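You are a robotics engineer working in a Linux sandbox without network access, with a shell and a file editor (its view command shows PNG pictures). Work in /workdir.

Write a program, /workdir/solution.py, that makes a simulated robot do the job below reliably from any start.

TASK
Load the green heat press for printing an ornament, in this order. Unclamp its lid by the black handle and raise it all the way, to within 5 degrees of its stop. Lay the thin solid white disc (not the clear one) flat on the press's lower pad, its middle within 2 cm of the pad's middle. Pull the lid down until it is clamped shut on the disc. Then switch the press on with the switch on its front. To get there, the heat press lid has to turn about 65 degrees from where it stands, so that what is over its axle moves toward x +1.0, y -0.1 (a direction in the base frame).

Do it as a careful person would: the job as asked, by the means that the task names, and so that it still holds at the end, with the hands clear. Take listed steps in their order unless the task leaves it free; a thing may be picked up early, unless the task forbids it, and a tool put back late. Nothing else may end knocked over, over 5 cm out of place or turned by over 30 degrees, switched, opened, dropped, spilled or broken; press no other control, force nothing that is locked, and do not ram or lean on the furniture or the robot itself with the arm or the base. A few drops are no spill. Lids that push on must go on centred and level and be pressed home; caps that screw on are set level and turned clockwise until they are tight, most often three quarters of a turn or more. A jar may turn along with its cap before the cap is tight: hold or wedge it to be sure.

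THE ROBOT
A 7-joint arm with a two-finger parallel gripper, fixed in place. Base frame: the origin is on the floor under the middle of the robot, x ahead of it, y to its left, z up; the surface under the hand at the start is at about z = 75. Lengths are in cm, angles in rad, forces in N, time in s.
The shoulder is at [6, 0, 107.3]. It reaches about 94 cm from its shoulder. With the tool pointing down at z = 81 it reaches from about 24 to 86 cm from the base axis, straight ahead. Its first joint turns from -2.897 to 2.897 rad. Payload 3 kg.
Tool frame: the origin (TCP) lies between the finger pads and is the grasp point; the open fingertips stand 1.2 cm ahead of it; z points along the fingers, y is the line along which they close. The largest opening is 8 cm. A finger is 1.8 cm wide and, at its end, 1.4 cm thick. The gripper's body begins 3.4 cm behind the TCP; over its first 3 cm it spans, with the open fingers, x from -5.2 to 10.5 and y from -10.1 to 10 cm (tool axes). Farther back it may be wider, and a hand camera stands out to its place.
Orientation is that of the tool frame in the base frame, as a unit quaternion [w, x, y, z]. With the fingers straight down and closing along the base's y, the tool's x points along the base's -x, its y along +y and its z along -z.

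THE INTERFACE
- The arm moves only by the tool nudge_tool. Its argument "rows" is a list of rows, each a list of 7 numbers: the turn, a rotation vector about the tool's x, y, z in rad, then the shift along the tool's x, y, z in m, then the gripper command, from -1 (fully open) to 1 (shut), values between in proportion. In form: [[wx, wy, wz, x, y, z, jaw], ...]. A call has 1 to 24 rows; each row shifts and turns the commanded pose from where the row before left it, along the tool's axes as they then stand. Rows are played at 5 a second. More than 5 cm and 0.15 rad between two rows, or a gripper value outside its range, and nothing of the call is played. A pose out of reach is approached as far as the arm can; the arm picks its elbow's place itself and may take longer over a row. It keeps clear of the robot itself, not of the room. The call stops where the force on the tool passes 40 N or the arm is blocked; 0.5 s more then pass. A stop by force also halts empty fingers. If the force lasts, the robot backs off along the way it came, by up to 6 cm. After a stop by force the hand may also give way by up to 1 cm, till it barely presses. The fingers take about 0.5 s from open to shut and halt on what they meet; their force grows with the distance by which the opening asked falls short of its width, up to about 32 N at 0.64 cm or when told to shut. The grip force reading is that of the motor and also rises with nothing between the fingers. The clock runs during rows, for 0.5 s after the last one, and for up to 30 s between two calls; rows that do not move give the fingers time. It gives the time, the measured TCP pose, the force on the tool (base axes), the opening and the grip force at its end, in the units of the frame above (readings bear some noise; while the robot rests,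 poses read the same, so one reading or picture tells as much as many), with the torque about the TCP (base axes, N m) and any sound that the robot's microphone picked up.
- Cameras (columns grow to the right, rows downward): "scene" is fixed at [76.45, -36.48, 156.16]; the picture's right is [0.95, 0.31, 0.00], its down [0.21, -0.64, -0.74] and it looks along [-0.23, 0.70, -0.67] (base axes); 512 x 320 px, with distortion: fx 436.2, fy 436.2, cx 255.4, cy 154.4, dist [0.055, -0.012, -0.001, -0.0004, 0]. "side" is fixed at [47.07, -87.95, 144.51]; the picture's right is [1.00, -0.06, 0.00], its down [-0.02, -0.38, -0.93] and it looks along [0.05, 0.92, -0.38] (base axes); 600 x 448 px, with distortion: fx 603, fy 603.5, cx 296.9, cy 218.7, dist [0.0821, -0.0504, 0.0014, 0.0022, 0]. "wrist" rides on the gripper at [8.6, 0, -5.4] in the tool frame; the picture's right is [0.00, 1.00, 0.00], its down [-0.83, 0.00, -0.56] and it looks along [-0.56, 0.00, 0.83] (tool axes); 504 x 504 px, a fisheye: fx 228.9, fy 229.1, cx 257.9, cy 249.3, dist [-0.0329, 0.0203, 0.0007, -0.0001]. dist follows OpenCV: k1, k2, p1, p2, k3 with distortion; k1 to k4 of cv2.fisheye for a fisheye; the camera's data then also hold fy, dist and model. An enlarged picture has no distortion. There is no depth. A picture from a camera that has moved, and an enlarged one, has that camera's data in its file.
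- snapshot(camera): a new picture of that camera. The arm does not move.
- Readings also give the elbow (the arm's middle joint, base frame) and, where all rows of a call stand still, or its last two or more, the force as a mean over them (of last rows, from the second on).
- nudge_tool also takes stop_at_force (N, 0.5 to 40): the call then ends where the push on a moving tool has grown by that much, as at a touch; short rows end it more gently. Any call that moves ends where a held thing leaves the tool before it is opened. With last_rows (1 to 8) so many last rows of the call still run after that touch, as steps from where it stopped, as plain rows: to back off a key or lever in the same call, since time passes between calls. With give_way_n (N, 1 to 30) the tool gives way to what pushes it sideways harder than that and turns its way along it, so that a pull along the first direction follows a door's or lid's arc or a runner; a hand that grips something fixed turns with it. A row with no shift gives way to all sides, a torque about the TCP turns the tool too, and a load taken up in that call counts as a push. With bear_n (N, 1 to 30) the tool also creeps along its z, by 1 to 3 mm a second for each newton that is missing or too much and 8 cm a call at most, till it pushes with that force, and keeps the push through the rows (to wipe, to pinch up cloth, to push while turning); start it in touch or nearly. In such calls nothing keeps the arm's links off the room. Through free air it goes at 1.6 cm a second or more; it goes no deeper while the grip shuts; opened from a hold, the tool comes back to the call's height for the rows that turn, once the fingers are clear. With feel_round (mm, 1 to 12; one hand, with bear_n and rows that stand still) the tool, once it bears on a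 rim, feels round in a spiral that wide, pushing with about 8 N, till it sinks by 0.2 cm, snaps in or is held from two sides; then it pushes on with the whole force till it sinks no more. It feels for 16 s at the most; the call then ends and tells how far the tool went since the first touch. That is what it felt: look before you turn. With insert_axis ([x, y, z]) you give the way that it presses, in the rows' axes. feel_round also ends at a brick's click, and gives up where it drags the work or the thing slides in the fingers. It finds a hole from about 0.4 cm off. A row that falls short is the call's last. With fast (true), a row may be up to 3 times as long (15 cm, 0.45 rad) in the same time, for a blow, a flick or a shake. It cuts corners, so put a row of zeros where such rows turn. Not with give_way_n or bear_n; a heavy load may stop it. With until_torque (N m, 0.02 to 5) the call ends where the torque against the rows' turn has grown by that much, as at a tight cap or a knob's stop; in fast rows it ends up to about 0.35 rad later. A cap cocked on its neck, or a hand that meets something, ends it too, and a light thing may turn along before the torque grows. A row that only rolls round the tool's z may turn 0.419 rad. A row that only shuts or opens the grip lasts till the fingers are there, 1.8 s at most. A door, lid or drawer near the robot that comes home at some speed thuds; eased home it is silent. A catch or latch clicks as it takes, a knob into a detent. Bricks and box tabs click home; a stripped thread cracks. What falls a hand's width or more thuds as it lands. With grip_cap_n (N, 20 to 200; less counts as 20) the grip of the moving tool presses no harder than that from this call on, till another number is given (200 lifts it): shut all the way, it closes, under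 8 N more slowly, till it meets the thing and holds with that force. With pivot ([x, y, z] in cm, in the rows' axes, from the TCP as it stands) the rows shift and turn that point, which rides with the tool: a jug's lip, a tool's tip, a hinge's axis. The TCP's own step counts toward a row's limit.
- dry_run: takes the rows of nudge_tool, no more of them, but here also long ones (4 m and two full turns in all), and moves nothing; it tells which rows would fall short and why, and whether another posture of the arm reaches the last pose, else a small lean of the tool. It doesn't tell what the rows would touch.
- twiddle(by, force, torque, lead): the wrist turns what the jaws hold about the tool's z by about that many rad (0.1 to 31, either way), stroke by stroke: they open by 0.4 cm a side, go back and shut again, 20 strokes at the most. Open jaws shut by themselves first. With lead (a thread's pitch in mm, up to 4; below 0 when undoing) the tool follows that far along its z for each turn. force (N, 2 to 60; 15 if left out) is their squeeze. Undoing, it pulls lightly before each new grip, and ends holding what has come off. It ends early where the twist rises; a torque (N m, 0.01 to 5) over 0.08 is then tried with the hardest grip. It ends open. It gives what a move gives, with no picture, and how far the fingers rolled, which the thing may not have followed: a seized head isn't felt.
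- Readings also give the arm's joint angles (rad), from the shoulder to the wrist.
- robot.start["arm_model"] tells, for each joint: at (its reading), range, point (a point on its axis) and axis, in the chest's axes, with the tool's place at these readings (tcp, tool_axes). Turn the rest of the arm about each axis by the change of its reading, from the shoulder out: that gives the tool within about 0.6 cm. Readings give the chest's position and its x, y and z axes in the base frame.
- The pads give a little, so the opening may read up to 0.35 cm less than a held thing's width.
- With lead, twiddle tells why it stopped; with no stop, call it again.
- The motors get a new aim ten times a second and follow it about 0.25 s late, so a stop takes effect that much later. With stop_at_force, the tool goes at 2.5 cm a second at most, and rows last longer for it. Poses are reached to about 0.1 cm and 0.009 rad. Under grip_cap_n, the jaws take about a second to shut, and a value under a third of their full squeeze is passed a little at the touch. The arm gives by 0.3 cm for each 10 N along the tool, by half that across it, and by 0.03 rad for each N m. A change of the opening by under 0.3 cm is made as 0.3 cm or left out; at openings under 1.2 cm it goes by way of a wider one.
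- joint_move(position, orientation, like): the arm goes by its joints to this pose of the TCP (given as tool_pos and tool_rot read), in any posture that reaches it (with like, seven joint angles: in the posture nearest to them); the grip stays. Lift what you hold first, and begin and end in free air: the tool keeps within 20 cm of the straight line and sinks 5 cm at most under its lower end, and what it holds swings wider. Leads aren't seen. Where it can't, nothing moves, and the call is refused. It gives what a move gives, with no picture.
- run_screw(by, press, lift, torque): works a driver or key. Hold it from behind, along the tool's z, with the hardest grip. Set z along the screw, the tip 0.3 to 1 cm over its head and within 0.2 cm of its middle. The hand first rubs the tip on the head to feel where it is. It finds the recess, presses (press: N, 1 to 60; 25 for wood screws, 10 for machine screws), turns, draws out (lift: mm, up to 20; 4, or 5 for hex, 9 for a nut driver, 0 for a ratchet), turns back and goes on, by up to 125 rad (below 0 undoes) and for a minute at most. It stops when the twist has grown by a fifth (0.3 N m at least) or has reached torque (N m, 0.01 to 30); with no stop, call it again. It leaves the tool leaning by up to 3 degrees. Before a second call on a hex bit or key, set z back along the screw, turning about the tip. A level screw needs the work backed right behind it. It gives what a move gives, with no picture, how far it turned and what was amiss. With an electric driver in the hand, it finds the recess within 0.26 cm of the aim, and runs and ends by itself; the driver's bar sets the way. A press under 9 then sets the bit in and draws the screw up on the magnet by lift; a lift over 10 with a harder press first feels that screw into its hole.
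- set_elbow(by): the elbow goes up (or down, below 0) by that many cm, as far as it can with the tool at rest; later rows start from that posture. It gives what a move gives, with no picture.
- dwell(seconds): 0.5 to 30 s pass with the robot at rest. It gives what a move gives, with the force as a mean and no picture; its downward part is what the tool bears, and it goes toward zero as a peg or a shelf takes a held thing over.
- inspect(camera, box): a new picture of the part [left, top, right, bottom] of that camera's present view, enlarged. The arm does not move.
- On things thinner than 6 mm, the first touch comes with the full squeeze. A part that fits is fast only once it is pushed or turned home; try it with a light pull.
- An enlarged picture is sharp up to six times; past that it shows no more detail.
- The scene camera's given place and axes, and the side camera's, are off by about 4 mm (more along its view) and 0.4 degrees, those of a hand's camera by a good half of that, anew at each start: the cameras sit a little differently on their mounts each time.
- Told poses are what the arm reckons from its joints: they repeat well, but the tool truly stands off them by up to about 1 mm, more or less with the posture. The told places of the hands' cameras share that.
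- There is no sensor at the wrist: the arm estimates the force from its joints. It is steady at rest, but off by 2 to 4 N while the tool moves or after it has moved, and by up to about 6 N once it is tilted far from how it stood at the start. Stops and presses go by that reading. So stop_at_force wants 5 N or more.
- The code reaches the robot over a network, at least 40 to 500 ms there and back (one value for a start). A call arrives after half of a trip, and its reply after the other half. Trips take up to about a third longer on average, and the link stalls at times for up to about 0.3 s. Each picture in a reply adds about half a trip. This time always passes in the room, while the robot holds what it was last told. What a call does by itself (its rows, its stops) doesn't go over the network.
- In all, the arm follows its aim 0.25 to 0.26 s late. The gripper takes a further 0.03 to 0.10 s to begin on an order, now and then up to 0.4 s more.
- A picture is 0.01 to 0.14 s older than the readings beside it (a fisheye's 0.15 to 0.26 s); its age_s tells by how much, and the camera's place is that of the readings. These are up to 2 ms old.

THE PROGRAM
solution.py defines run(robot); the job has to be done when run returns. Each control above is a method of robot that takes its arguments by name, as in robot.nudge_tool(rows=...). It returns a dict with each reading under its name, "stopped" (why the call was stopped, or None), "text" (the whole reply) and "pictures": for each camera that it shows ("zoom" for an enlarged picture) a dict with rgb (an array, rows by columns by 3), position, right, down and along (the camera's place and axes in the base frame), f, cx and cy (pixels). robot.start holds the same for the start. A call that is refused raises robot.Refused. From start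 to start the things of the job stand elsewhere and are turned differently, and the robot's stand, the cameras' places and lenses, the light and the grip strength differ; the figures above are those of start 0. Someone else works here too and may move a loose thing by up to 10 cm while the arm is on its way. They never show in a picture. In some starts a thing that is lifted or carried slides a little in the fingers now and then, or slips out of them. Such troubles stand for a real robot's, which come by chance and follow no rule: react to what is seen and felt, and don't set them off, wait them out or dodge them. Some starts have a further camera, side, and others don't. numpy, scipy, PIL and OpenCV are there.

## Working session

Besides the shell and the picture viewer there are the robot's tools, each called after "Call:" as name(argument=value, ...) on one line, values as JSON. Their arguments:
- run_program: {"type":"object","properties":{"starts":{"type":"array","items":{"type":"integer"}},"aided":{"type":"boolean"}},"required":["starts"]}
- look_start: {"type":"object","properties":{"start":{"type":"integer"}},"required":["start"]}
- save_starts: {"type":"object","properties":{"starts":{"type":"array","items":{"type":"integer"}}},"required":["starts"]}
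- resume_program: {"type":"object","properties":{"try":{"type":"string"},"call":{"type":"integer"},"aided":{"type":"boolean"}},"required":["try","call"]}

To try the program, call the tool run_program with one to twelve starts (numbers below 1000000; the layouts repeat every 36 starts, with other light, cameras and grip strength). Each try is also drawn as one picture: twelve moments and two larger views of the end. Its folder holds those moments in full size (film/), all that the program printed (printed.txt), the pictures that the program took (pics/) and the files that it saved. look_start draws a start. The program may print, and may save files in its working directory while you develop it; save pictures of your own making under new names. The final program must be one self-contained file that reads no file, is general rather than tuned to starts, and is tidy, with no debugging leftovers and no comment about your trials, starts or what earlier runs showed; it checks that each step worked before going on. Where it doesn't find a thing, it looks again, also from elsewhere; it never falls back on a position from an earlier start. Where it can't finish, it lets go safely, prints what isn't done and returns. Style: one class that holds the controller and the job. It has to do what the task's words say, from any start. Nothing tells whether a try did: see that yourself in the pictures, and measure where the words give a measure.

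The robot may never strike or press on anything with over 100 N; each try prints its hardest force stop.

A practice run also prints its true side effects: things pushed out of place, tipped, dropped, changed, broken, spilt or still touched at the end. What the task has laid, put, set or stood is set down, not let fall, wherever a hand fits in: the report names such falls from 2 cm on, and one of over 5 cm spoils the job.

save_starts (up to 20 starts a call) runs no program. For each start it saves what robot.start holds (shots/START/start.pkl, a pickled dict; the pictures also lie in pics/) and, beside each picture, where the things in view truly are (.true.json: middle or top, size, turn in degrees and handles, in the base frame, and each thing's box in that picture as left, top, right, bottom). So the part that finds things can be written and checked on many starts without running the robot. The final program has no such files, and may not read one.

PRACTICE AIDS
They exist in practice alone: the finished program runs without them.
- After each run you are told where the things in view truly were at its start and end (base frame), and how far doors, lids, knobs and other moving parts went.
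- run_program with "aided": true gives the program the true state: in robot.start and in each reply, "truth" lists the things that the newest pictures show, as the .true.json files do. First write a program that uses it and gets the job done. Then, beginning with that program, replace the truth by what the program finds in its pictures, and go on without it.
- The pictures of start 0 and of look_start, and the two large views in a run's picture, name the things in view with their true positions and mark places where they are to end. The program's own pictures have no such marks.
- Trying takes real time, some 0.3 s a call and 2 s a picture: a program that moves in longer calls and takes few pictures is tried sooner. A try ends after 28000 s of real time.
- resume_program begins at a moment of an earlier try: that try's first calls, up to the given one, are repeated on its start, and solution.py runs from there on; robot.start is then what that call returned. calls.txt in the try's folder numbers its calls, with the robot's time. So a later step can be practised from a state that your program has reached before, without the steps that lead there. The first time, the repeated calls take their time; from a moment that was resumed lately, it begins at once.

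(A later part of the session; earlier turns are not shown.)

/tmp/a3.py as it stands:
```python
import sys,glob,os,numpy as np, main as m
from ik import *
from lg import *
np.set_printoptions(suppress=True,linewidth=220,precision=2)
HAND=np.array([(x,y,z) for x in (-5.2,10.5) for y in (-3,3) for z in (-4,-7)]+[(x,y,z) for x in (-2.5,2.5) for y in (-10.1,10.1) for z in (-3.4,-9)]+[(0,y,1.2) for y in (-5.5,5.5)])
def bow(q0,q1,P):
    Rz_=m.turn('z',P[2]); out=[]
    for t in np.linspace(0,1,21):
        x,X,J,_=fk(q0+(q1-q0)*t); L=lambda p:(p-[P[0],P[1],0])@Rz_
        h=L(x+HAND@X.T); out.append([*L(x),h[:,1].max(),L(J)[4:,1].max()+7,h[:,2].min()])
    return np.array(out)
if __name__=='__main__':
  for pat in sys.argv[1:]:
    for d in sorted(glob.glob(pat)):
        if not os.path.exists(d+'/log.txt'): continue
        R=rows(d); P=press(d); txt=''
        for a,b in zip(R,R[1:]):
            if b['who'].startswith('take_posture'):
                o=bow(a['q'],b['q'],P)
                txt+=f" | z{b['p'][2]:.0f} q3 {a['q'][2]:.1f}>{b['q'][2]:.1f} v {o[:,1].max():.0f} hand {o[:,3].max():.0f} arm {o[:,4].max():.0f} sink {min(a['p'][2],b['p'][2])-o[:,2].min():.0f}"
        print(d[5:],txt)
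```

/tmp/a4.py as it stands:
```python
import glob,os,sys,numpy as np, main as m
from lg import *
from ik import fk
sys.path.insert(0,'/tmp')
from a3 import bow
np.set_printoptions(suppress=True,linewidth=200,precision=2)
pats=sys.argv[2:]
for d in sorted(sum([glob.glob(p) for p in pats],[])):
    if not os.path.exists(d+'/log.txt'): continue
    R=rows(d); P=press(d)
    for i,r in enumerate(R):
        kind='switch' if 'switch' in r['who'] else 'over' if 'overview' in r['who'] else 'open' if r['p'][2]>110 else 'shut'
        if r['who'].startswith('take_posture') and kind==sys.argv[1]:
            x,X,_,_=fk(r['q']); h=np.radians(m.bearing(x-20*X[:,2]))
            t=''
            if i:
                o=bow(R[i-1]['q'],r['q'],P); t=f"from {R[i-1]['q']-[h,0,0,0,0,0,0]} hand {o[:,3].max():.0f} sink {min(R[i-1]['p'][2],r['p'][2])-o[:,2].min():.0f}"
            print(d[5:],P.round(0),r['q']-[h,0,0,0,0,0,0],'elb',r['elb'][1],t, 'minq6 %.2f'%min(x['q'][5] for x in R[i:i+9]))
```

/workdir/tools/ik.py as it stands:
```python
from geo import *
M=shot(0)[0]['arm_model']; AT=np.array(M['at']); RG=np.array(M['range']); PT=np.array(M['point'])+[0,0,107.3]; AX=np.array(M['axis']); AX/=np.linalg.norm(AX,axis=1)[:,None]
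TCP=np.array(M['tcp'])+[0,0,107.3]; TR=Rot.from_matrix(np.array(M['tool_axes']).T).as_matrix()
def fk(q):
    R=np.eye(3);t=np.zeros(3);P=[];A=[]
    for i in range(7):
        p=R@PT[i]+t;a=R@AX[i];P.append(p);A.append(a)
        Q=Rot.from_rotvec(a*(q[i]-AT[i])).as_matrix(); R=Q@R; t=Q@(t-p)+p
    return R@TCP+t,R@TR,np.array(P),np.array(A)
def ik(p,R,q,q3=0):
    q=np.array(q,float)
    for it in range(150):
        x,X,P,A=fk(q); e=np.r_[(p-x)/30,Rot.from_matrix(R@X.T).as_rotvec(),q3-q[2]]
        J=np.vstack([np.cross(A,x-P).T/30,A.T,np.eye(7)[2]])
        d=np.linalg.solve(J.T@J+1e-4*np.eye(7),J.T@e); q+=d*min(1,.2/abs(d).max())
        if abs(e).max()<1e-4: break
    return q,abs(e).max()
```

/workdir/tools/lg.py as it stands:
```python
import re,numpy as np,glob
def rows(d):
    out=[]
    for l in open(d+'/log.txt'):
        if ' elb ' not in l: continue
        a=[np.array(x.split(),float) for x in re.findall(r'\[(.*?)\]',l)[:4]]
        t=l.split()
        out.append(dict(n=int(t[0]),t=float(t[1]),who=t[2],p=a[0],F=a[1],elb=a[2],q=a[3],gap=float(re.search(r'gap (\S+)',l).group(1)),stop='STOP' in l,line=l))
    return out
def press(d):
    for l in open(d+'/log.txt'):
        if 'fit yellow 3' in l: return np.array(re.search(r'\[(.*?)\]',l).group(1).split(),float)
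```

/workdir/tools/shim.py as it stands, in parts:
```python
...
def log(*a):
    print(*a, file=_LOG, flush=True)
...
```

Call:
run_program(starts=[233,240,242,251,260,241,252,268,261,243,264,250])

```text
start 233: the program ran to its end; ended at 145 s after 82 calls; force stops 0; side effects: none; picture: runs/035_start233/film.png
truly, at the start (base frame, cm): heat press lid middle [71.4, 29.1, 84.0], turned to -0.0 degrees (shut 0.0, open 65.0); white print blank middle [45.1, 0.0, 75.1], turned 8.0 degrees; heat press switch middle [61.4, 24.3, 77.1], slid to 0.0 (shut 0.0, open 1.4)
truly, at the end (base frame, cm): heat press lid middle [71.4, 29.0, 84.1], turned to 0.1 degrees (shut 0.0, open 65.0); white print blank middle [70.4, 28.4, 81.1], turned 8.0 degrees; heat press switch middle [61.4, 22.8, 77.1], slid to 1.4 (shut 0.0, open 1.4); heat press middle [76.8, 29.3, 81.2], turned -87.0 degrees; engraver switch middle [73.4, -1.3, 95.0], slid to 0.0 (shut 0.0, open 1.4); start key middle [78.0, 4.0, 98.7], slid to -0.0 (shut 0.0, open 0.2); clear acrylic blank middle [64.5, -6.5, 75.1], turned -90.0 degrees; laser engraver middle [84.0, 4.0, 86.8], turned -90.0 degrees; engraver drawer middle [81.5, 4.0, 78.1], slid to 0.0 (shut 0.0, open 15.5)
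truly, parts that move: heat press lid turns from 0 (shut) to 65 (open) degrees: -0 at the start, -0 to 65 on the way, 0.1 at the end; heat press switch slides from 0 (shut) to 14 (open) mm: 0 at the start, 0 to 14 on the way, 14 at the end; engraver switch slides from 0 (shut) to 14 (open) mm: 0 at the start, 0 to 0 on the way, 0 at the end; start key slides from 0 (shut) to 2 (open) mm: -0 at the start, -0 to -0 on the way, -0 at the end; engraver drawer slides from 0 (shut) to 155 (open) mm: 0 at the start, 0 to 0 on the way, 0 at the end; turntable switch slides from 0 (shut) to 14 (open) mm: 0 at the start, 0 to 0 on the way, 0 at the end; turntable plate turns from 0 (shut) to 360 (open) degrees: 0 at the start, 0 to 0 on the way, 0 at the end
The disc is clamped in the press and the press is on.

start 240: the program ran to its end; ended at 158 s after 81 calls; force stops 1, the hardest at 40 N; side effects: none; picture: runs/035_start240/film.png
truly, at the start (base frame, cm): heat press lid middle [68.6, 32.0, 84.0], turned to -0.0 degrees (shut 0.0, open 65.0); white print blank middle [40.3, 28.9, 75.1], turned 177.0 degrees; heat press switch middle [58.4, 27.7, 77.1], slid to 0.0 (shut 0.0, open 1.4)
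truly, at the end (base frame, cm): heat press lid middle [68.6, 31.9, 84.1], turned to 0.1 degrees (shut 0.0, open 65.0); white print blank middle [67.7, 31.3, 81.1], turned 176.0 degrees; heat press switch middle [58.3, 26.2, 77.1], slid to 1.4 (shut 0.0, open 1.4); heat press middle [74.0, 31.9, 81.2], turned -90.0 degrees; start key middle [73.0, 4.0, 98.7], slid to -0.0 (shut 0.0, open 0.2); engraver switch middle [68.3, -1.3, 95.0], slid to 0.0 (shut 0.0, open 1.4); laser engraver middle [79.0, 4.0, 86.8], turned -90.0 degrees; clear acrylic blank middle [59.5, -6.5, 75.1], turned -90.0 degrees; engraver drawer middle [76.5, 4.0, 78.1], slid to 0.0 (shut 0.0, open 15.5)
truly, parts that move: heat press lid turns from 0 (shut) to 65 (open) degrees: -0 at the start, -0 to 65 on the way, 0.1 at the end; heat press switch slides from 0 (shut) to 14 (open) mm: 0 at the start, 0 to 14 on the way, 14 at the end; engraver switch slides from 0 (shut) to 14 (open) mm: 0 at the start, 0 to 0 on the way, 0 at the end; start key slides from 0 (shut) to 2 (open) mm: -0 at the start, -0 to -0 on the way, -0 at the end; engraver drawer slides from 0 (shut) to 155 (open) mm: 0 at the start, 0 to 0 on the way, 0 at the end; turntable plate turns from 0 (shut) to 360 (open) degrees: 0 at the start, 0 to 0 on the way, 0 at the end
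The disc is clamped in the press and the press is on.

start 242: the program ran to its end; ended at 144 s after 81 calls; force stops 0; side effects: none; picture: runs/035_start242/film.png
truly, at the start (base frame, cm): heat press lid middle [70.5, 27.8, 84.0], turned to -0.0 degrees (shut 0.0, open 65.0); white print blank middle [48.6, 25.7, 75.1], turned -92.0 degrees; heat press switch middle [60.0, 24.2, 77.1], slid to 0.0 (shut 0.0, open 1.4); engraver switch middle [73.3, -1.3, 95.0], slid to 0.0 (shut 0.0, open 1.4); start key middle [78.0, 4.0, 98.7], slid to -0.0 (shut 0.0, open 0.2)
truly, at the end (base frame, cm): heat press lid middle [70.5, 27.7, 84.1], turned to 0.1 degrees (shut 0.0, open 65.0); white print blank middle [69.3, 27.3, 81.1], turned -92.0 degrees; heat press switch middle [59.9, 22.7, 77.1], slid to 1.4 (shut 0.0, open 1.4); heat press middle [75.9, 27.3, 81.2], turned -94.0 degrees; engraver switch middle [73.3, -1.3, 95.0], slid to 0.0 (shut 0.0, open 1.4); start key middle [78.0, 4.0, 98.7], slid to -0.0 (shut 0.0, open 0.2); clear acrylic blank middle [64.5, -6.5, 75.1], turned -90.0 degrees; laser engraver middle [84.0, 4.0, 86.8], turned -90.0 degrees; engraver drawer middle [81.5, 4.0, 78.1], slid to 0.0 (shut 0.0, open 15.5)
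truly, parts that move: heat press lid turns from 0 (shut) to 65 (open) degrees: -0 at the start, -0 to 65 on the way, 0.1 at the end; heat press switch slides from 0 (shut) to 14 (open) mm: 0 at the start, 0 to 14 on the way, 14 at the end; engraver switch slides from 0 (shut) to 14 (open) mm: 0 at the start, 0 to 0 on the way, 0 at the end; start key slides from 0 (shut) to 2 (open) mm: -0 at the start, -0 to -0 on the way, -0 at the end; engraver drawer slides from 0 (shut) to 155 (open) mm: 0 at the start, 0 to 0 on the way, 0 at the end; turntable switch slides from 0 (shut) to 14 (open) mm: 0 at the start, 0 to 0 on the way, 0 at the end; turntable plate turns from 0 (shut) to 360 (open) degrees: 0 at the start, 0 to 0 on the way, 0 at the end
The disc is clamped in the press and the press is on.

start 251: the program ran to its end; ended at 161 s after 83 calls; force stops 0; side effects: none; picture: runs/035_start251/film.png
truly, at the start (base frame, cm): heat press lid middle [65.7, 34.2, 84.0], turned to -0.0 degrees (shut 0.0, open 65.0); white print blank middle [40.3, 11.7, 75.1], turned 47.0 degrees; heat press switch middle [55.1, 30.8, 77.1], slid to 0.0 (shut 0.0, open 1.4); start key middle [73.0, 9.0, 98.7], slid to -0.0 (shut 0.0, open 0.2); engraver switch middle [68.4, 3.7, 95.0], slid to 0.0 (shut 0.0, open 1.4)
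truly, at the end (base frame, cm): heat press lid middle [65.7, 34.2, 84.1], turned to 0.1 degrees (shut 0.0, open 65.0); white print blank middle [64.7, 33.7, 81.1], turned 48.0 degrees; heat press switch middle [55.0, 29.3, 77.1], slid to 1.4 (shut 0.0, open 1.4); heat press middle [71.1, 33.7, 81.2], turned -95.0 degrees; start key middle [73.0, 9.0, 98.7], slid to -0.0 (shut 0.0, open 0.2); engraver switch middle [68.4, 3.7, 95.0], slid to 0.0 (shut 0.0, open 1.4); clear acrylic blank middle [59.5, -1.5, 75.1], turned -90.0 degrees; laser engraver middle [79.0, 9.0, 86.8], turned -90.0 degrees; engraver drawer middle [76.5, 9.0, 78.1], slid to 0.0 (shut 0.0, open 15.5)
truly, parts that move: heat press lid turns from 0 (shut) to 65 (open) degrees: -0 at the start, -0 to 65 on the way, 0.1 at the end; heat press switch slides from 0 (shut) to 14 (open) mm: 0 at the start, 0 to 14 on the way, 14 at the end; start key slides from 0 (shut) to 2 (open) mm: -0 at the start, -0 to -0 on the way, -0 at the end; engraver switch slides from 0 (shut) to 14 (open) mm: 0 at the start, 0 to 0 on the way, 0 at the end; engraver drawer slides from 0 (shut) to 155 (open) mm: 0 at the start, 0 to 0 on the way, 0 at the end; turntable switch slides from 0 (shut) to 14 (open) mm: 0 at the start, 0 to 0 on the way, 0 at the end; turntable plate turns from 0 (shut) to 360 (open) degrees: 0 at the start, 0 to 0 on the way, 0 at the end
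The disc is clamped in the press and the press is on.

start 260: the program ran to its end; ended at 161 s after 84 calls; force stops 0; side effects: none; picture: runs/035_start260/film.png
truly, at the start (base frame, cm): heat press lid middle [66.1, 39.9, 84.0], turned to -0.0 degrees (shut 0.0, open 65.0); white print blank middle [48.1, -5.8, 75.1], turned 54.0 degrees; heat press switch middle [55.6, 36.3, 77.1], slid to 0.0 (shut 0.0, open 1.4)
truly, at the end (base frame, cm): heat press lid middle [66.1, 39.8, 84.1], turned to 0.1 degrees (shut 0.0, open 65.0); white print blank middle [65.0, 39.3, 81.1], turned 54.0 degrees; heat press switch middle [55.5, 34.8, 77.1], slid to 1.4 (shut 0.0, open 1.4); heat press middle [71.5, 39.4, 81.2], turned -94.0 degrees; start key middle [73.0, 9.0, 98.7], slid to -0.0 (shut 0.0, open 0.2); engraver switch middle [68.4, 3.7, 95.0], slid to 0.0 (shut 0.0, open 1.4)
truly, parts that move: heat press lid turns from 0 (shut) to 65 (open) degrees: -0 at the start, -0 to 65 on the way, 0.1 at the end; heat press switch slides from 0 (shut) to 14 (open) mm: 0 at the start, 0 to 14 on the way, 14 at the end; engraver switch slides from 0 (shut) to 14 (open) mm: 0 at the start, 0 to 0 on the way, 0 at the end; start key slides from 0 (shut) to 2 (open) mm: -0 at the start, -0 to -0 on the way, -0 at the end; engraver drawer slides from 0 (shut) to 155 (open) mm: 0 at the start, 0 to 0 on the way, 0 at the end; turntable switch slides from 0 (shut) to 14 (open) mm: 0 at the start, 0 to 0 on the way, 0 at the end; turntable plate turns from 0 (shut) to 360 (open) degrees: 0 at the start, 0 to 0 on the way, 0 at the end; kitchen scale tare button slides from 0 (shut) to 2 (open) mm: -0 at the start, -0 to -0 on the way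, -0 at the end
The disc is clamped in the press and the press is on.

start 241: the program ran to its end; ended at 181 s after 81 calls; force stops 0; side effects: none; picture: runs/035_start241/film.png
truly, at the start (base frame, cm): heat press lid middle [25.9, 71.2, 84.0], turned to -0.0 degrees (shut 0.0, open 65.0); white print blank middle [26.6, 32.0, 75.1], turned -131.0 degrees; heat press pad top [25.4, 70.7, 81.0], turned -45.0 degrees; heat press switch middle [21.6, 60.9, 77.1], slid to 0.0 (shut 0.0, open 1.4); engraver switch middle [49.2, 47.4, 95.0], slid to 0.0 (shut 0.0, open 1.4); start key middle [48.8, 54.5, 98.7], slid to -0.0 (shut 0.0, open 0.2); turntable switch middle [54.5, 27.3, 76.7], slid to 0.0 (shut 0.0, open 1.4); turntable plate middle [60.8, 32.6, 79.2], turned to 0.0 degrees (shut 0.0, open 360.0); clear acrylic blank middle [46.7, 37.5, 75.1], turned -45.0 degrees; display turntable middle [60.8, 32.6, 76.8], turned -45.0 degrees; laser engraver middle [53.0, 58.7, 86.8], turned -45.0 degrees
truly, at the end (base frame, cm): heat press lid middle [25.9, 71.0, 84.1], turned to 0.1 degrees (shut 0.0, open 65.0); white print blank middle [25.5, 70.0, 81.1], turned -131.0 degrees; heat press switch middle [22.8, 59.7, 77.1], slid to 1.4 (shut 0.0, open 1.4); heat press middle [29.7, 74.9, 81.2], turned -45.0 degrees; start key middle [48.8, 54.5, 98.7], slid to -0.0 (shut 0.0, open 0.2); engraver switch middle [49.2, 47.4, 95.0], slid to 0.0 (shut 0.0, open 1.4); laser engraver middle [53.0, 58.7, 86.8], turned -45.0 degrees; clear acrylic blank middle [46.7, 37.5, 75.1], turned -45.0 degrees; engraver drawer middle [51.2, 56.9, 78.1], slid to 0.0 (shut 0.0, open 15.5)
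truly, parts that move: heat press lid turns from 0 (shut) to 65 (open) degrees: -0 at the start, -0 to 65 on the way, 0.1 at the end; heat press switch slides from 0 (shut) to 14 (open) mm: 0 at the start, 0 to 14 on the way, 14 at the end; engraver switch slides from 0 (shut) to 14 (open) mm: 0 at the start, 0 to 0 on the way, 0 at the end; start key slides from 0 (shut) to 2 (open) mm: -0 at the start, -0 to -0 on the way, -0 at the end; turntable switch slides from 0 (shut) to 14 (open) mm: 0 at the start, 0 to 0 on the way, 0 at the end; turntable plate turns from 0 (shut) to 360 (open) degrees: 0 at the start, 0 to 0 on the way, 0 at the end; engraver drawer slides from 0 (shut) to 155 (open) mm: 0 at the start, 0 to 0 on the way, 0 at the end
The disc is clamped in the press and the press is on.

start 252: the program ran to its end; ended at 223 s after 150 calls; force stops 0; side effects: none; picture: runs/035_start252/film.png
truly, at the start (base frame, cm): heat press lid middle [77.0, 32.4, 84.0], turned to -0.0 degrees (shut 0.0, open 65.0); white print blank middle [48.7, 16.5, 75.1], turned 111.0 degrees; heat press switch middle [66.5, 28.7, 77.1], slid to 0.0 (shut 0.0, open 1.4)
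truly, at the end (base frame, cm): heat press lid middle [77.0, 32.3, 84.1], turned to 0.1 degrees (shut 0.0, open 65.0); white print blank middle [75.8, 31.9, 81.1], turned 120.0 degrees; heat press switch middle [66.4, 27.2, 77.1], slid to 1.4 (shut 0.0, open 1.4); heat press middle [82.4, 32.0, 81.2], turned -93.0 degrees; start key middle [83.0, -1.0, 98.7], slid to -0.0 (shut 0.0, open 0.2); engraver switch middle [78.4, -6.3, 95.0], slid to 0.0 (shut 0.0, open 1.4)
truly, parts that move: heat press lid turns from 0 (shut) to 65 (open) degrees: -0 at the start, -0 to 65 on the way, 0.1 at the end; heat press switch slides from 0 (shut) to 14 (open) mm: 0 at the start, 0 to 14 on the way, 14 at the end; engraver switch slides from 0 (shut) to 14 (open) mm: 0 at the start, 0 to 0 on the way, 0 at the end; start key slides from 0 (shut) to 2 (open) mm: -0 at the start, -0 to -0 on the way, -0 at the end; engraver drawer slides from 0 (shut) to 155 (open) mm: 0 at the start, 0 to 0 on the way, 0 at the end; turntable switch slides from 0 (shut) to 14 (open) mm: 0 at the start, 0 to 0 on the way, 0 at the end
The disc has left the fingers; looking for it again.
The disc has left the fingers; looking for it again.
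The disc has left the fingers; looking for it again.
The disc is clamped in the press and the press is on.

start 268: the program ran to its end; ended at 157 s after 82 calls; force stops 0; side effects: none; picture: runs/035_start268/film.png
truly, at the start (base frame, cm): heat press lid middle [82.6, -23.3, 84.0], turned to -0.0 degrees (shut 0.0, open 65.0); white print blank middle [36.8, -30.4, 75.1], turned -111.0 degrees; heat press switch middle [72.9, -17.8, 77.1], slid to 0.0 (shut 0.0, open 1.4); engraver switch middle [58.0, -52.8, 95.0], slid to 0.0 (shut 0.0, open 1.4); start key middle [65.1, -52.3, 98.7], slid to -0.0 (shut 0.0, open 0.2)
truly, at the end (base frame, cm): heat press lid middle [82.4, -23.4, 84.1], turned to 0.1 degrees (shut 0.0, open 65.0); white print blank middle [81.5, -23.0, 81.1], turned -111.0 degrees; heat press switch middle [71.6, -18.8, 77.1], slid to 1.4 (shut 0.0, open 1.4); heat press middle [85.8, -27.7, 81.2], turned -142.0 degrees; start key middle [65.1, -52.3, 98.7], slid to -0.0 (shut 0.0, open 0.2)
truly, parts that move: heat press lid turns from 0 (shut) to 65 (open) degrees: -0 at the start, -0 to 65 on the way, 0.1 at the end; heat press switch slides from 0 (shut) to 14 (open) mm: 0 at the start, 0 to 14 on the way, 14 at the end; engraver switch slides from 0 (shut) to 14 (open) mm: 0 at the start, 0 to 0 on the way, 0 at the end; start key slides from 0 (shut) to 2 (open) mm: -0 at the start, -0 to -0 on the way, -0 at the end; engraver drawer slides from 0 (shut) to 155 (open) mm: 0 at the start, 0 to 0 on the way, 0 at the end; turntable switch slides from 0 (shut) to 14 (open) mm: 0 at the start, 0 to 0 on the way, 0 at the end; turntable plate turns from 0 (shut) to 360 (open) degrees: 0 at the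 start, 0 to 0 on the way, 0 at the end
The disc is clamped in the press and the press is on.

start 261: the program ran to its end; ended at 151 s after 82 calls; force stops 0; side effects: none; picture: runs/035_start261/film.png
truly, at the start (base frame, cm): heat press lid middle [31.1, -76.5, 84.0], turned to -0.0 degrees (shut 0.0, open 65.0); white print blank middle [27.7, -60.9, 75.1], turned 75.0 degrees; heat press switch middle [27.3, -66.1, 77.1], slid to 0.0 (shut 0.0, open 1.4); engraver switch middle [-1.3, -78.3, 95.0], slid to 0.0 (shut 0.0, open 1.4); start key middle [4.0, -83.0, 98.7], slid to -0.0 (shut 0.0, open 0.2)
truly, at the end (base frame, cm): heat press lid middle [31.0, -76.5, 84.1], turned to 0.1 degrees (shut 0.0, open 65.0); white print blank middle [30.6, -75.5, 81.1], turned 75.0 degrees; heat press switch middle [25.8, -66.0, 77.1], slid to 1.4 (shut 0.0, open 1.4); heat press middle [30.7, -81.9, 81.2], turned 177.0 degrees; start key middle [4.0, -83.0, 98.7], slid to -0.0 (shut 0.0, open 0.2); engraver switch middle [-1.3, -78.3, 95.0], slid to 0.0 (shut 0.0, open 1.4); laser engraver middle [4.0, -89.0, 86.8], turned 180.0 degrees; clear acrylic blank middle [-6.5, -69.5, 75.1], turned 180.0 degrees; engraver drawer middle [4.0, -86.5, 78.1], slid to 0.0 (shut 0.0, open 15.5)
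truly, parts that move: heat press lid turns from 0 (shut) to 65 (open) degrees: -0 at the start, -0 to 65 on the way, 0.1 at the end; heat press switch slides from 0 (shut) to 14 (open) mm: 0 at the start, 0 to 14 on the way, 14 at the end; engraver switch slides from 0 (shut) to 14 (open) mm: 0 at the start, 0 to 0 on the way, 0 at the end; start key slides from 0 (shut) to 2 (open) mm: -0 at the start, -0 to -0 on the way, -0 at the end; engraver drawer slides from 0 (shut) to 155 (open) mm: 0 at the start, 0 to 0 on the way, 0 at the end; turntable switch slides from 0 (shut) to 14 (open) mm: 0 at the start, 0 to 0 on the way, 0 at the end
The disc is clamped in the press and the press is on.

start 243: the program ran to its end; ended at 146 s after 81 calls; force stops 0; side effects: none; picture: runs/035_start243/film.png
truly, at the start (base frame, cm): heat press lid middle [74.7, -29.4, 84.0], turned to -0.0 degrees (shut 0.0, open 65.0); white print blank middle [59.1, -16.3, 75.1], turned -38.0 degrees; heat press switch middle [64.4, -25.2, 77.1], slid to 0.0 (shut 0.0, open 1.4)
truly, at the end (base frame, cm): heat press lid middle [74.6, -29.5, 84.1], turned to 0.1 degrees (shut 0.0, open 65.0); white print blank middle [73.5, -29.1, 81.1], turned -87.0 degrees; heat press switch middle [63.3, -26.3, 77.1], slid to 1.4 (shut 0.0, open 1.4); heat press middle [78.4, -33.3, 81.2], turned -135.0 degrees; start key middle [58.0, -52.3, 98.7], slid to -0.0 (shut 0.0, open 0.2); engraver switch middle [50.9, -52.8, 95.0], slid to 0.0 (shut 0.0, open 1.4); laser engraver middle [62.2, -56.6, 86.8], turned -135.0 degrees; clear acrylic blank middle [41.0, -50.2, 75.1], turned -135.0 degrees; engraver drawer middle [60.4, -54.8, 78.1], slid to 0.0 (shut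 0.0, open 15.5)
truly, parts that move: heat press lid turns from 0 (shut) to 65 (open) degrees: -0 at the start, -0 to 65 on the way, 0.1 at the end; heat press switch slides from 0 (shut) to 14 (open) mm: 0 at the start, 0 to 14 on the way, 14 at the end; engraver switch slides from 0 (shut) to 14 (open) mm: 0 at the start, 0 to 0 on the way, 0 at the end; start key slides from 0 (shut) to 2 (open) mm: -0 at the start, -0 to -0 on the way, -0 at the end; engraver drawer slides from 0 (shut) to 155 (open) mm: 0 at the start, 0 to 0 on the way, 0 at the end; turntable switch slides from 0 (shut) to 14 (open) mm: 0 at the start, 0 to 0 on the way, 0 at the end; turntable plate turns from 0 (shut) to 360 (open) degrees: 0 at the start, 0 to 0 on the way, 0 at the end
The disc is clamped in the press and the press is on.

start 264: the program ran to its end; ended at 184 s after 83 calls; force stops 0; side effects: none; picture: runs/035_start264/film.png
truly, at the start (base frame, cm): heat press lid middle [74.9, 38.2, 84.0], turned to -0.0 degrees (shut 0.0, open 65.0); white print blank middle [52.7, -10.5, 75.1], turned 131.0 degrees
truly, at the end (base frame, cm): heat press lid middle [74.9, 38.1, 84.1], turned to 0.1 degrees (shut 0.0, open 65.0); white print blank middle [73.7, 37.7, 81.1], turned 130.0 degrees; heat press switch middle [64.4, 32.9, 77.1], slid to 1.4 (shut 0.0, open 1.4); heat press middle [80.3, 37.9, 81.2], turned -92.0 degrees; start key middle [78.0, 4.0, 98.7], slid to -0.0 (shut 0.0, open 0.2); engraver switch middle [73.3, -1.3, 95.0], slid to 0.0 (shut 0.0, open 1.4)
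truly, parts that move: heat press lid turns from 0 (shut) to 65 (open) degrees: -0 at the start, -0 to 65 on the way, 0.1 at the end; engraver switch slides from 0 (shut) to 14 (open) mm: 0 at the start, 0 to 0 on the way, 0 at the end; start key slides from 0 (shut) to 2 (open) mm: -0 at the start, -0 to -0 on the way, -0 at the end; heat press switch slides from 0 (shut) to 14 (open) mm: 0 at the start, 0 to 14 on the way, 14 at the end; engraver drawer slides from 0 (shut) to 155 (open) mm: 0 at the start, 0 to 0 on the way, 0 at the end; turntable switch slides from 0 (shut) to 14 (open) mm: 0 at the start, 0 to 0 on the way, 0 at the end; turntable plate turns from 0 (shut) to 360 (open) degrees: 0 at the start, 0 to 0 on the way, 0 at the end; kitchen scale tare button slides from 0 (shut) to 2 (open) mm: -0 at the start, -0 to -0 on the way, -0 at the end
The disc is clamped in the press and the press is on.

start 250: the program ran to its end; ended at 152 s after 81 calls; force stops 0; side effects: none; picture: runs/035_start250/film.png
truly, at the start (base frame, cm): heat press lid middle [75.6, 35.7, 84.0], turned to -0.0 degrees (shut 0.0, open 65.0); white print blank middle [43.3, 18.0, 75.1], turned -140.0 degrees; heat press switch middle [64.8, 32.8, 77.1], slid to 0.0 (shut 0.0, open 1.4)
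truly, at the end (base frame, cm): heat press lid middle [75.5, 35.6, 84.1], turned to 0.1 degrees (shut 0.0, open 65.0); white print blank middle [74.3, 35.2, 81.1], turned -139.0 degrees; heat press switch middle [64.6, 31.2, 77.1], slid to 1.4 (shut 0.0, open 1.4); heat press middle [80.9, 34.9, 81.2], turned -97.0 degrees; start key middle [78.0, 4.0, 98.7], slid to -0.0 (shut 0.0, open 0.2); engraver switch middle [73.4, -1.3, 95.0], slid to 0.0 (shut 0.0, open 1.4); laser engraver middle [84.0, 4.0, 86.8], turned -90.0 degrees
truly, parts that move: heat press lid turns from 0 (shut) to 65 (open) degrees: -0 at the start, -0 to 65 on the way, 0.1 at the end; heat press switch slides from 0 (shut) to 14 (open) mm: 0 at the start, 0 to 14 on the way, 14 at the end; engraver switch slides from 0 (shut) to 14 (open) mm: 0 at the start, 0 to 0 on the way, 0 at the end; start key slides from 0 (shut) to 2 (open) mm: -0 at the start, -0 to -0 on the way, -0 at the end; engraver drawer slides from 0 (shut) to 155 (open) mm: 0 at the start, 0 to 0 on the way, 0 at the end; turntable switch slides from 0 (shut) to 14 (open) mm: 0 at the start, 0 to 0 on the way, 0 at the end
The disc is clamped in the press and the press is on.
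```

```bash
cd /workdir && export PYTHONPATH=$PYTHONPATH:tools && python /tmp/a3.py 'runs/035*'; python /tmp/a4.py switch 'runs/035*';  python /tmp/a4.py open 'runs/035*'; python - <<'E'
import glob,numpy as np
from lg import *
for d in sorted(glob.glob('runs/035*')):
    R=rows(d); print(d[5:], 'max elb v',max(r['elb'][1] for r in R),'min q6',min(r['q'][5] for r in R),'maxF',max(np.linalg.norm(r['F']) for r in R).round(), 'short' in open(d+'/log.txt').read())
E
```

```text
035_start233  | z120 q3 -0.2>1.1 v -3 hand 7 arm 5 sink -0 | z86 q3 0.3>1.4 v -4 hand 6 arm 3 sink 4
035_start240  | z120 q3 0.2>0.9 v -3 hand 7 arm 4 sink -0 | z86 q3 0.4>1.9 v -1 hand 9 arm 6 sink 0
035_start241  | z120 q3 0.1>0.9 v -3 hand 7 arm 5 sink -0 | z86 q3 0.6>-0.2 v -4 hand 6 arm 3 sink 0
035_start242  | z120 q3 0.1>0.9 v -4 hand 7 arm 4 sink 0 | z86 q3 0.4>1.9 v -1 hand 9 arm 6 sink 0
035_start243  | z120 q3 -0.4>0.9 v -3 hand 7 arm 5 sink -0 | z86 q3 0.3>0.3 v -4 hand 6 arm 3 sink 0
035_start250  | z120 q3 0.1>0.9 v -2 hand 8 arm 5 sink 0 | z86 q3 0.8>0.2 v -4 hand 6 arm 3 sink -0
035_start251  | z120 q3 -0.0>0.8 v -3 hand 7 arm 4 sink 0 | z86 q3 0.5>1.9 v -1 hand 9 arm 6 sink 0
035_start252  | z120 q3 -0.9>0.9 v -1 hand 7 arm 7 sink 0 | z86 q3 0.6>0.4 v -4 hand 6 arm 3 sink -0
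035_start260  | z120 q3 -0.5>0.9 v -3 hand 7 arm 4 sink -0 | z86 q3 0.7>-0.4 v -4 hand 6 arm 3 sink 0
035_start261  | z120 q3 -0.0>0.7 v -1 hand 8 arm 6 sink -0 | z86 q3 0.4>0.3 v -4 hand 6 arm 3 sink -0
035_start264  | z120 q3 -0.3>0.9 v -2 hand 8 arm 6 sink 0 | z86 q3 0.7>0.1 v -4 hand 6 arm 3 sink -0
035_start268  | z120 q3 -0.1>0.8 v -2 hand 8 arm 6 sink -0 | z86 q3 0.7>0.1 v -4 hand 6 arm 3 sink 0
035_start233 [71. 29.  3.] [-1.44  0.67  1.36  2.55 -1.78  1.02  2.08] elb -37.0 from [-0.33 -0.04  0.27  2.45 -0.05  0.65  0.5 ] hand 6 sink 4 minq6 1.02
035_start240 [68. 32. -0.] [-1.78 -0.64  1.91  2.68  0.13  0.1   1.11] elb -10.0 from [-0.44 -0.05  0.37  2.46 -0.06  0.66  0.66] hand 9 sink 0 minq6 -0.06
035_start241 [25. 71. 45.] [ 0.14  0.23 -0.16  2.43 -1.2   0.53  2.06] elb -25.0 from [-0.58  0.07  0.55  2.33 -0.14  0.7   0.76] hand 6 sink 0 minq6 0.14
035_start242 [70. 28. -5.] [-1.77 -0.66  1.92  2.67  0.24  0.13  1.05] elb -10.0 from [-0.47 -0.05  0.37  2.47 -0.05  0.66  0.67] hand 9 sink 0 minq6 -0.05
035_start243 [ 74. -29. -45.] [-0.47  0.23  0.28  2.44 -1.45  0.51  2.06] elb -23.0 from [-0.46  0.05  0.3   2.34 -0.09  0.68  0.54] hand 6 sink 0 minq6 0.01
035_start250 [75. 36. -8.] [-0.2   0.35  0.17  2.23 -1.12  0.7   2.07] elb -32.0 from [-0.87  0.29  0.8   2.11 -0.38  0.8   1.05] hand 6 sink -0 minq6 0.52
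035_start251 [65. 34. -5.] [-1.74 -0.7   1.9   2.62  0.24  0.28  1.22] elb -17.0 from [-0.58 -0.04  0.48  2.45 -0.07  0.67  0.87] hand 9 sink 0 minq6 0.08
035_start252 [76. 32. -4.] [-0.42  0.33  0.37  2.3  -1.31  0.65  2.04] elb -29.0 from [-0.65  0.19  0.58  2.19 -0.23  0.74  0.78] hand 6 sink -0 minq6 0.42
035_start260 [66. 40. -5.] [ 0.42  0.27 -0.44  2.4  -0.92  0.6   2.07] elb -29.0 from [-0.79  0.09  0.7   2.31 -0.19  0.72  1.01] hand 6 sink 0 minq6 0.24
035_start261 [ 31. -76. -94.] [-0.56  0.35  0.32  2.27 -1.4   0.55  1.96] elb -24.0 from [-0.64  0.22  0.42  2.13 -0.19  0.73  0.6 ] hand 6 sink -0 minq6 0.51
035_start264 [74. 38. -3.] [-0.19  0.34  0.15  2.25 -1.17  0.65  2.03] elb -30.0 from [-0.79  0.26  0.73  2.13 -0.33  0.78  0.95] hand 6 sink -0 minq6 0.50
035_start268 [ 82. -23. -53.] [-0.22  0.4   0.13  2.16 -1.08  0.71  2.02] elb -32.0 from [-0.82  0.33  0.7   2.04 -0.38  0.82  1.04] hand 6 sink 0 minq6 0.58
035_start233 [71. 29.  3.] [-1.16  0.06  1.11  2.   -0.88  0.34 -0.58] elb -25.0 from [ 0.44 -0.55 -0.22  2.63 -0.76  0.64  1.08] hand 7 sink -0 minq6 0.34
035_start240 [68. 32. -0.] [-0.97 -0.04  0.89  2.05 -0.85  0.37 -0.48] elb -28.0 from [ 0.05 -0.54  0.21  2.62 -0.5   0.63  1.07] hand 7 sink -0 minq6 0.37
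035_start241 [25. 71. 45.] [-0.84  0.12  0.88  1.9  -1.03  0.52 -0.36] elb -33.0 from [ 0.27 -0.38  0.05  2.48 -0.66  0.69  1.23] hand 7 sink -0 minq6 0.52
035_start242 [70. 28. -5.] [-1.02 -0.08  0.92  2.08 -0.83  0.36 -0.48] elb -28.0 from [ 0.12 -0.53  0.13  2.62 -0.55  0.66  1.12] hand 7 sink 0 minq6 0.36
035_start243 [ 74. -29. -45.] [-0.96  0.18  0.88  1.87 -1.    0.43 -0.51] elb -28.0 from [ 0.5  -0.45 -0.36  2.52 -0.81  0.66  1.13] hand 7 sink -0 minq6 0.43
035_start250 [75. 36. -8.] [-0.82  0.32  0.91  1.7  -1.2   0.77 -0.24] elb -41.0 from [ 0.15 -0.17  0.12  2.26 -0.66  0.78  1.34] hand 8 sink 0 minq6 0.77
035_start251 [65. 34. -5.] [-0.88 -0.1   0.8   2.08 -0.88  0.49 -0.34] elb -34.0 from [ 0.39 -0.45 -0.03  2.52 -0.71  0.85  1.42] hand 7 sink 0 minq6 0.49
035_start252 [76. 32. -4.] [-0.83  0.31  0.89  1.73 -1.14  0.62 -0.37] elb -35.0 from [ 1.27 -0.46 -0.93  2.33 -1.08  0.93  1.43] hand 7 sink 0 minq6 0.62
035_start260 [66. 40. -5.] [-0.88  0.04  0.86  1.94 -1.03  0.64 -0.22] elb -39.0 from [ 0.9  -0.34 -0.5   2.35 -0.88  0.99  1.58] hand 7 sink -0 minq6 0.64
035_start261 [ 31. -76. -94.] [-0.76  0.37  0.7   1.64 -1.04  0.52 -0.54] elb -29.0 from [ 0.08 -0.25 -0.04  2.39 -0.6   0.53  0.97] hand 8 sink -0 minq6 0.52
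035_start264 [74. 38. -3.] [-0.83  0.34  0.92  1.69 -1.21  0.72 -0.28] elb -39.0 from [ 0.55 -0.21 -0.29  2.3  -0.76  0.76  1.32] hand 8 sink 0 minq6 0.72
035_start268 [ 82. -23. -53.] [-0.78  0.38  0.83  1.61 -1.21  0.8  -0.26] elb -41.0 from [ 0.36 -0.12 -0.15  2.2  -0.72  0.8   1.38] hand 8 sink -0 minq6 0.80
035_start233 max elb v -12.0 min q6 -0.01 maxF 14.0 False
035_start240 max elb v -5.0 min q6 -0.06 maxF 11.0 False
035_start241 max elb v -14.0 min q6 -0.02 maxF 13.0 False
035_start242 max elb v -5.0 min q6 -0.05 maxF 13.0 False
035_start243 max elb v -8.0 min q6 0.01 maxF 13.0 False
035_start250 max elb v -27.0 min q6 0.06 maxF 14.0 False
035_start251 max elb v -10.0 min q6 -0.05 maxF 13.0 False
035_start252 max elb v -14.0 min q6 0.04 maxF 14.0 False
035_start260 max elb v -19.0 min q6 0.04 maxF 12.0 False
035_start261 max elb v -18.0 min q6 0.43 maxF 12.0 False
035_start264 max elb v -22.0 min q6 0.16 maxF 12.0 False
035_start268 max elb v -27.0 min q6 0.07 maxF 13.0 False
```

```bash
cd /workdir && grep -n "40 N" -B3 -A2 runs/035_start240/log.txt | cut -c1-200; echo; grep -v "fit " runs/035_start252/log.txt | sed -n 16,90p | cut -c1-105,150-230
```

```text
7- 10  12.4 take_handle<open_lid     [-16.2    0.01  91.46] F [-1. -3. -3.] gap 6.01 elb [-50. -22. 136.] q [ 0.63  0.26  0.17  2.43 -2.19  1.03  1.17]  
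8- 11  15.8 take_handle<open_lid     [-11.5   -0.04  90.1 ] F [-2. -4. -0.] gap 6.01 elb [-47. -21. 134.] q [ 0.59  0.36  0.14  2.31 -2.27  1.    1.17]  
9- 12  17.2 set_gap<take_handle      [-11.5   -0.04  90.11] F [-2. -4. -0.] gap 3.0 elb [-47. -21. 134.] q [ 0.58  0.36  0.14  2.31 -2.26  0.99  1.16]  
10: 13  18.2 set_gap<take_handle      [-11.49   0.    89.93] F [-2. -5. -0.] gap 2.38 elb [-47. -21. 134.] q [ 0.58  0.37  0.14  2.31 -2.26  0.99  1.16] STOP stopped in row 1: the force on the tool pa
11- 14  23.2 unclamp<open_lid         [-10.52  -0.06  94.37] F [ 6. -4. -8.] gap 2.38 elb [-49. -23. 136.] q [ 0.52  0.25  0.13  2.26 -2.12  0.72  0.96]  
12- 15  24.9 set_gap<swing            [-10.5   -0.1   94.42] F [ 2. -4.  1.] gap 2.85 elb [-49. -23. 136.] q [ 0.52  0.25  0.13  2.26 -2.11  0.71  0.95]  

 23  41.8 overview<open_lid        [-26.    -3.95 112.08] F [ 2. -0. -2.] gap 8.01 elb [-72. -32. 139.] q  
 27  44.6 find_disc<load_disc      [-30.05 -19.91 112.1 ] F [ 1.  1. -3.] gap 8.01 elb [-75. -36. 139.] q  
   disc [-26.68 -17.43  75.3 ] r 3.73 e 0.95 b 0.09
 30  47.5 line_up<pick_disc        [-26.74 -17.43  83.31] F [ 1.  2. -2.] gap 8.01 elb [-54. -32. 136.] q  
 31  49.1 line_up<pick_disc        [-26.63 -17.41  79.39] F [ 0.  2. -0.] gap 8.01 elb [-51. -31. 134.] q  
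   disc [-29.35 -24.05  75.3 ] r 3.71 e 0.92 b 0.27
 35  50.5 set_gap<leave_disc       [-26.64 -17.41  79.4 ] F [ 1.  2. -0.] gap 8.01 elb [-51. -31. 135.] q  
 36  52.5 leave_disc<pick_disc     [-26.65 -17.4   87.45] F [ 1.  2. -2.] gap 8.01 elb [-58. -32. 138.] q  
 37  54.0 line_up<pick_disc        [-29.38 -24.01  83.41] F [ 2.  0. -1.] gap 8.01 elb [-57. -34. 138.] q  
 38  55.6 line_up<pick_disc        [-29.35 -24.05  79.39] F [ 1.  1. -2.] gap 8.01 elb [-53. -33. 136.] q  
   disc [-29.4  -24.08  75.3 ] r 3.70 e 0.90 b 0.21
 42  57.4 pick_disc<load_disc      [-29.32 -24.1   77.68] F [ 1.  1. -2.] gap 8.01 elb [-51. -32. 135.] q  
 43  59.0 touch_down<pick_disc     [-29.3  -24.03  76.95] F [-0.  1. -3.] gap 8.01 elb [-50. -32. 134.] q  
 44  60.1 touch_down<pick_disc     [-29.29 -24.03  76.85] F [ 0.  1. -3.] gap 8.01 elb [-50. -32. 134.] q  
 45  63.7 touch_down<pick_disc     [-29.29 -24.05  76.34] F [ 1.  1. -2.] gap 8.01 elb [-50. -32. 134.] q STOP stopped in row 15: the force on the tool changed by as much as was asked; t
 46  64.9 set_gap<pick_disc        [-29.27 -24.08  76.34] F [ 1.  2. -3.] gap 7.46 elb [-50. -32. 134.] q  
 47  68.5 carry_disc<load_disc     [-22.18  -9.05  78.02] F [-0.  1. -2.] gap 3.78 elb [-48. -26. 131.] q STOP stopped in row 15: the held thing left the tool; the commanded pose is now 
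 48  69.8 set_gap<leave_disc       [-22.17  -9.04  78.01] F [ 1.  1. -1.] gap 7.99 elb [-48. -26. 131.] q  
 49  71.8 leave_disc<load_disc     [-22.16  -9.08  86.02] F [ 2.  1. -2.] gap 7.99 elb [-53. -29. 135.] q  
 50  74.2 overview<load_disc       [-25.97  -4.04 111.99] F [ 1. -2. -2.] gap 7.99 elb [-70. -35. 140.] q  
   disc [-7.6 -5.  81.3] r 4.11 e 0.22 b 0.01
 55  77.1 find_disc<load_disc      [-30.06 -19.97 112.04] F [ 0.  3. -1.] gap 7.99 elb [-73. -40. 139.] q  
   disc [-24.14 -12.99  75.3 ] r 3.73 e 0.96 b 0.14
 58  80.0 line_up<pick_disc        [-24.16 -12.93  83.27] F [ 1.  3. -2.] gap 7.99 elb [-54. -28. 135.] q  
 59  81.5 line_up<pick_disc        [-24.12 -12.95  79.3 ] F [ 1.  2. -1.] gap 7.99 elb [-51. -26. 133.] q  
   disc [-24.18 -12.93  75.3 ] r 3.72 e 0.90 b 0.19
 63  83.3 pick_disc<load_disc      [-23.98 -12.92  77.61] F [ 0.  2. -2.] gap 7.99 elb [-50. -25. 132.] q  
 64  84.9 touch_down<pick_disc     [-23.97 -12.91  76.84] F [ 0.  3. -2.] gap 7.99 elb [-50. -25. 132.] q  
 65  86.1 touch_down<pick_disc     [-23.98 -12.89  76.76] F [-0.  3. -2.] gap 7.99 elb [-50. -25. 132.] q  
 66  89.3 touch_down<pick_disc     [-23.98 -12.91  76.32] F [ 0.  3. -1.] gap 7.99 elb [-49. -25. 131.] q STOP stopped in row 13: the force on the tool changed by as much as was asked; t
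 67  90.5 set_gap<pick_disc        [-23.99 -12.88  76.31] F [ 0.  3. -2.] gap 7.39 elb [-50. -25. 131.] q  
 68  93.8 carry_disc<load_disc     [-17.33  -2.47  79.39] F [ 1.  1. -1.] gap 4.27 elb [-49. -21. 129.] q STOP stopped in row 14: the held thing left the tool; the commanded pose is now 
 69  95.4 set_gap<leave_disc       [-17.31  -2.47  79.4 ] F [ 2.  1. -1.] gap 7.96 elb [-49. -21. 129.] q  
 70  97.3 leave_disc<load_disc     [-17.33  -3.04  87.47] F [ 1.  2. -2.] gap 7.96 elb [-52. -24. 133.] q  
 71  99.7 overview<load_disc       [-26.07  -4.02 112.01] F [ 1. -0. -2.] gap 7.96 elb [-68. -37. 140.] q  
   disc [-7.6  -5.01 81.3 ] r 4.11 e 0.22 b -0.00
 76 102.6 find_disc<load_disc      [-30.05 -20.03 112.  ] F [0. 2. 0.] gap 7.96 elb [-71. -45. 139.] q [ 
   disc [-19.75  -3.53  75.3 ] r 3.73 e 0.97 b 0.15
 79 105.7 line_up<pick_disc        [-19.8   -3.54  83.29] F [ 0.  2. -1.] gap 7.96 elb [-53. -20. 132.] q  
 80 107.1 line_up<pick_disc        [-19.75  -3.49  79.28] F [ 1.  1. -0.] gap 7.96 elb [-52. -19. 129.] q  
   disc [-19.71  -3.39  75.3 ] r 3.71 e 0.89 b 0.22
 84 108.9 pick_disc<load_disc      [-19.61  -3.32  77.58] F [ 2. -0. -1.] gap 7.96 elb [-51. -18. 128.] q  
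 85 110.5 touch_down<pick_disc     [-19.59  -3.31  76.86] F [ 1. -1. -0.] gap 7.96 elb [-51. -18. 128.] q  
 86 111.7 touch_down<pick_disc     [-19.56  -3.33  76.77] F [ 1. -1. -0.] gap 7.96 elb [-51. -18. 128.] q  
 87 115.0 touch_down<pick_disc     [-19.62  -3.33  76.3 ] F [ 1. -1. -0.] gap 7.96 elb [-50. -18. 127.] q STOP stopped in row 14: the force on the tool changed by as much as was asked; t
 88 116.2 set_gap<pick_disc        [-19.57  -3.38  76.3 ] F [ 1.  0. -1.] gap 7.37 elb [-50. -18. 127.] q  
 89 118.6 carry_disc<load_disc     [-15.17  -2.22  81.86] F [ 2.  1. -2.] gap 4.29 elb [-51. -19. 129.] q STOP stopped in row 9: the held thing left the tool; the commanded pose is now t
 90 119.8 set_gap<leave_disc       [-15.16  -2.22  81.89] F [ 2.  1. -1.] gap 8.01 elb [-51. -19. 129.] q  
 91 121.8 leave_disc<load_disc     [-17.08  -3.03  89.86] F [ 2.  1. -1.] gap 8.01 elb [-55. -22. 133.] q  
 92 124.0 overview<load_disc       [-26.05  -3.98 111.95] F [ 3. -0. -2.] gap 8.01 elb [-66. -39. 140.] q  
   disc [-7.82 -5.12 81.3 ] r 3.91 e 0.20 b 0.00
 97 126.8 find_disc<load_disc      [-30.1  -20.02 111.94] F [ 1.  2. -2.] gap 8.01 elb [-67. -50. 137.] q  
   disc [-16.22  -2.82  75.3 ] r 3.73 e 0.97 b 0.20
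100 130.0 line_up<pick_disc        [-17.06  -2.97  83.24] F [ 1.  2. -1.] gap 8.01 elb [-55. -16. 129.] q  
101 131.6 line_up<pick_disc        [-16.27  -2.76  79.26] F [ 1.  0. -1.] gap 8.01 elb [-53. -14. 126.] q  
   disc [-16.17  -2.74  75.3 ] r 3.72 e 0.90 b 0.19
105 133.3 pick_disc<load_disc      [-16.08  -2.71  77.56] F [ 2.  2. -2.] gap 8.01 elb [-53. -14. 125.] q  
106 134.9 touch_down<pick_disc     [-16.12  -2.68  76.82] F [ 1.  2. -1.] gap 8.01 elb [-52. -14. 125.] q  
107 136.1 touch_down<pick_disc     [-16.11  -2.69  76.72] F [ 2.  2. -1.] gap 8.01 elb [-52. -14. 125.] q  
108 139.3 touch_down<pick_disc     [-16.    -2.69  76.33] F [ 1.  2. -0.] gap 8.01 elb [-52. -14. 124.] q STOP stopped in row 13: the force on the tool changed by as much as was asked; t
109 140.5 set_gap<pick_disc        [-15.99  -2.67  76.34] F [ 1.  2. -1.] gap 7.35 elb [-52. -14. 124.] q  
110 145.9 carry_disc<load_disc     [-0.43 -0.48 83.95] F [ 1.  0. -1.] gap 7.35 elb [-46. -15. 119.] q [ 
111 147.6 touch_down<carry_disc    [-0.39 -0.51 82.87] F [ 0.  1. -1.] gap 7.35 elb [-46. -15. 118.] q [ 
112 148.8 touch_down<carry_disc    [-0.38 -0.52 82.77] F [-0.  0. -1.] gap 7.35 elb [-46. -15. 118.] q [ 
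113 151.8 touch_down<carry_disc    [-0.41 -0.52 82.4 ] F [-1.  1. -0.] gap 7.35 elb [-46. -15. 118.] q [ OP stopped in row 12: the force on the tool changed by as much as was asked; the 
114 152.9 set_gap<leave_disc       [-0.41 -0.52 82.4 ] F [-1.  1. -1.] gap 8.01 elb [-46. -15. 118.] q [ 
115 156.1 leave_disc<load_disc     [-16.99  -2.91  90.43] F [ 2. -1. -1.] gap 8.01 elb [-58. -19. 133.] q  
116 158.7 overview<load_disc       [-25.99  -3.91 112.16] F [ 1.  0. -2.] gap 8.01 elb [-60. -44. 138.] q  
   disc [-0.46 -0.41 81.3 ] r 3.76 e 0.99 b 0.36
120 163.2 take_posture<take_handle [ -1.35  -5.98 120.08] F [ 3. -0. -3.] gap 8.01 elb [-52. -35. 136.] q  
121 164.6 take_handle<close_lid    [  1.06  -0.01 118.11] F [ 2. -1. -1.] gap 6.03 elb [-47. -33. 132.] q  
122 166.4 take_handle<close_lid    [  5.04  -0.03 115.1 ] F [ 4. -1. -2.] gap 6.03 elb [-44. -32. 129.] q  
123 169.6 take_handle<close_lid    [  8.95  -0.11 112.04] F [ 3. -0. -2.] gap 6.03 elb [-42. -31. 125.] q  
124 171.3 set_gap<take_handle      [  8.92  -0.03 112.1 ] F [ 3. -1. -2.] gap 3.04 elb [-41. -31. 125.] q  
125 172.5 set_gap<take_handle      [  8.9   -0.04 112.08] F [ 2. -1. -2.] gap 2.4 elb [-41. -31. 125.] q  
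```

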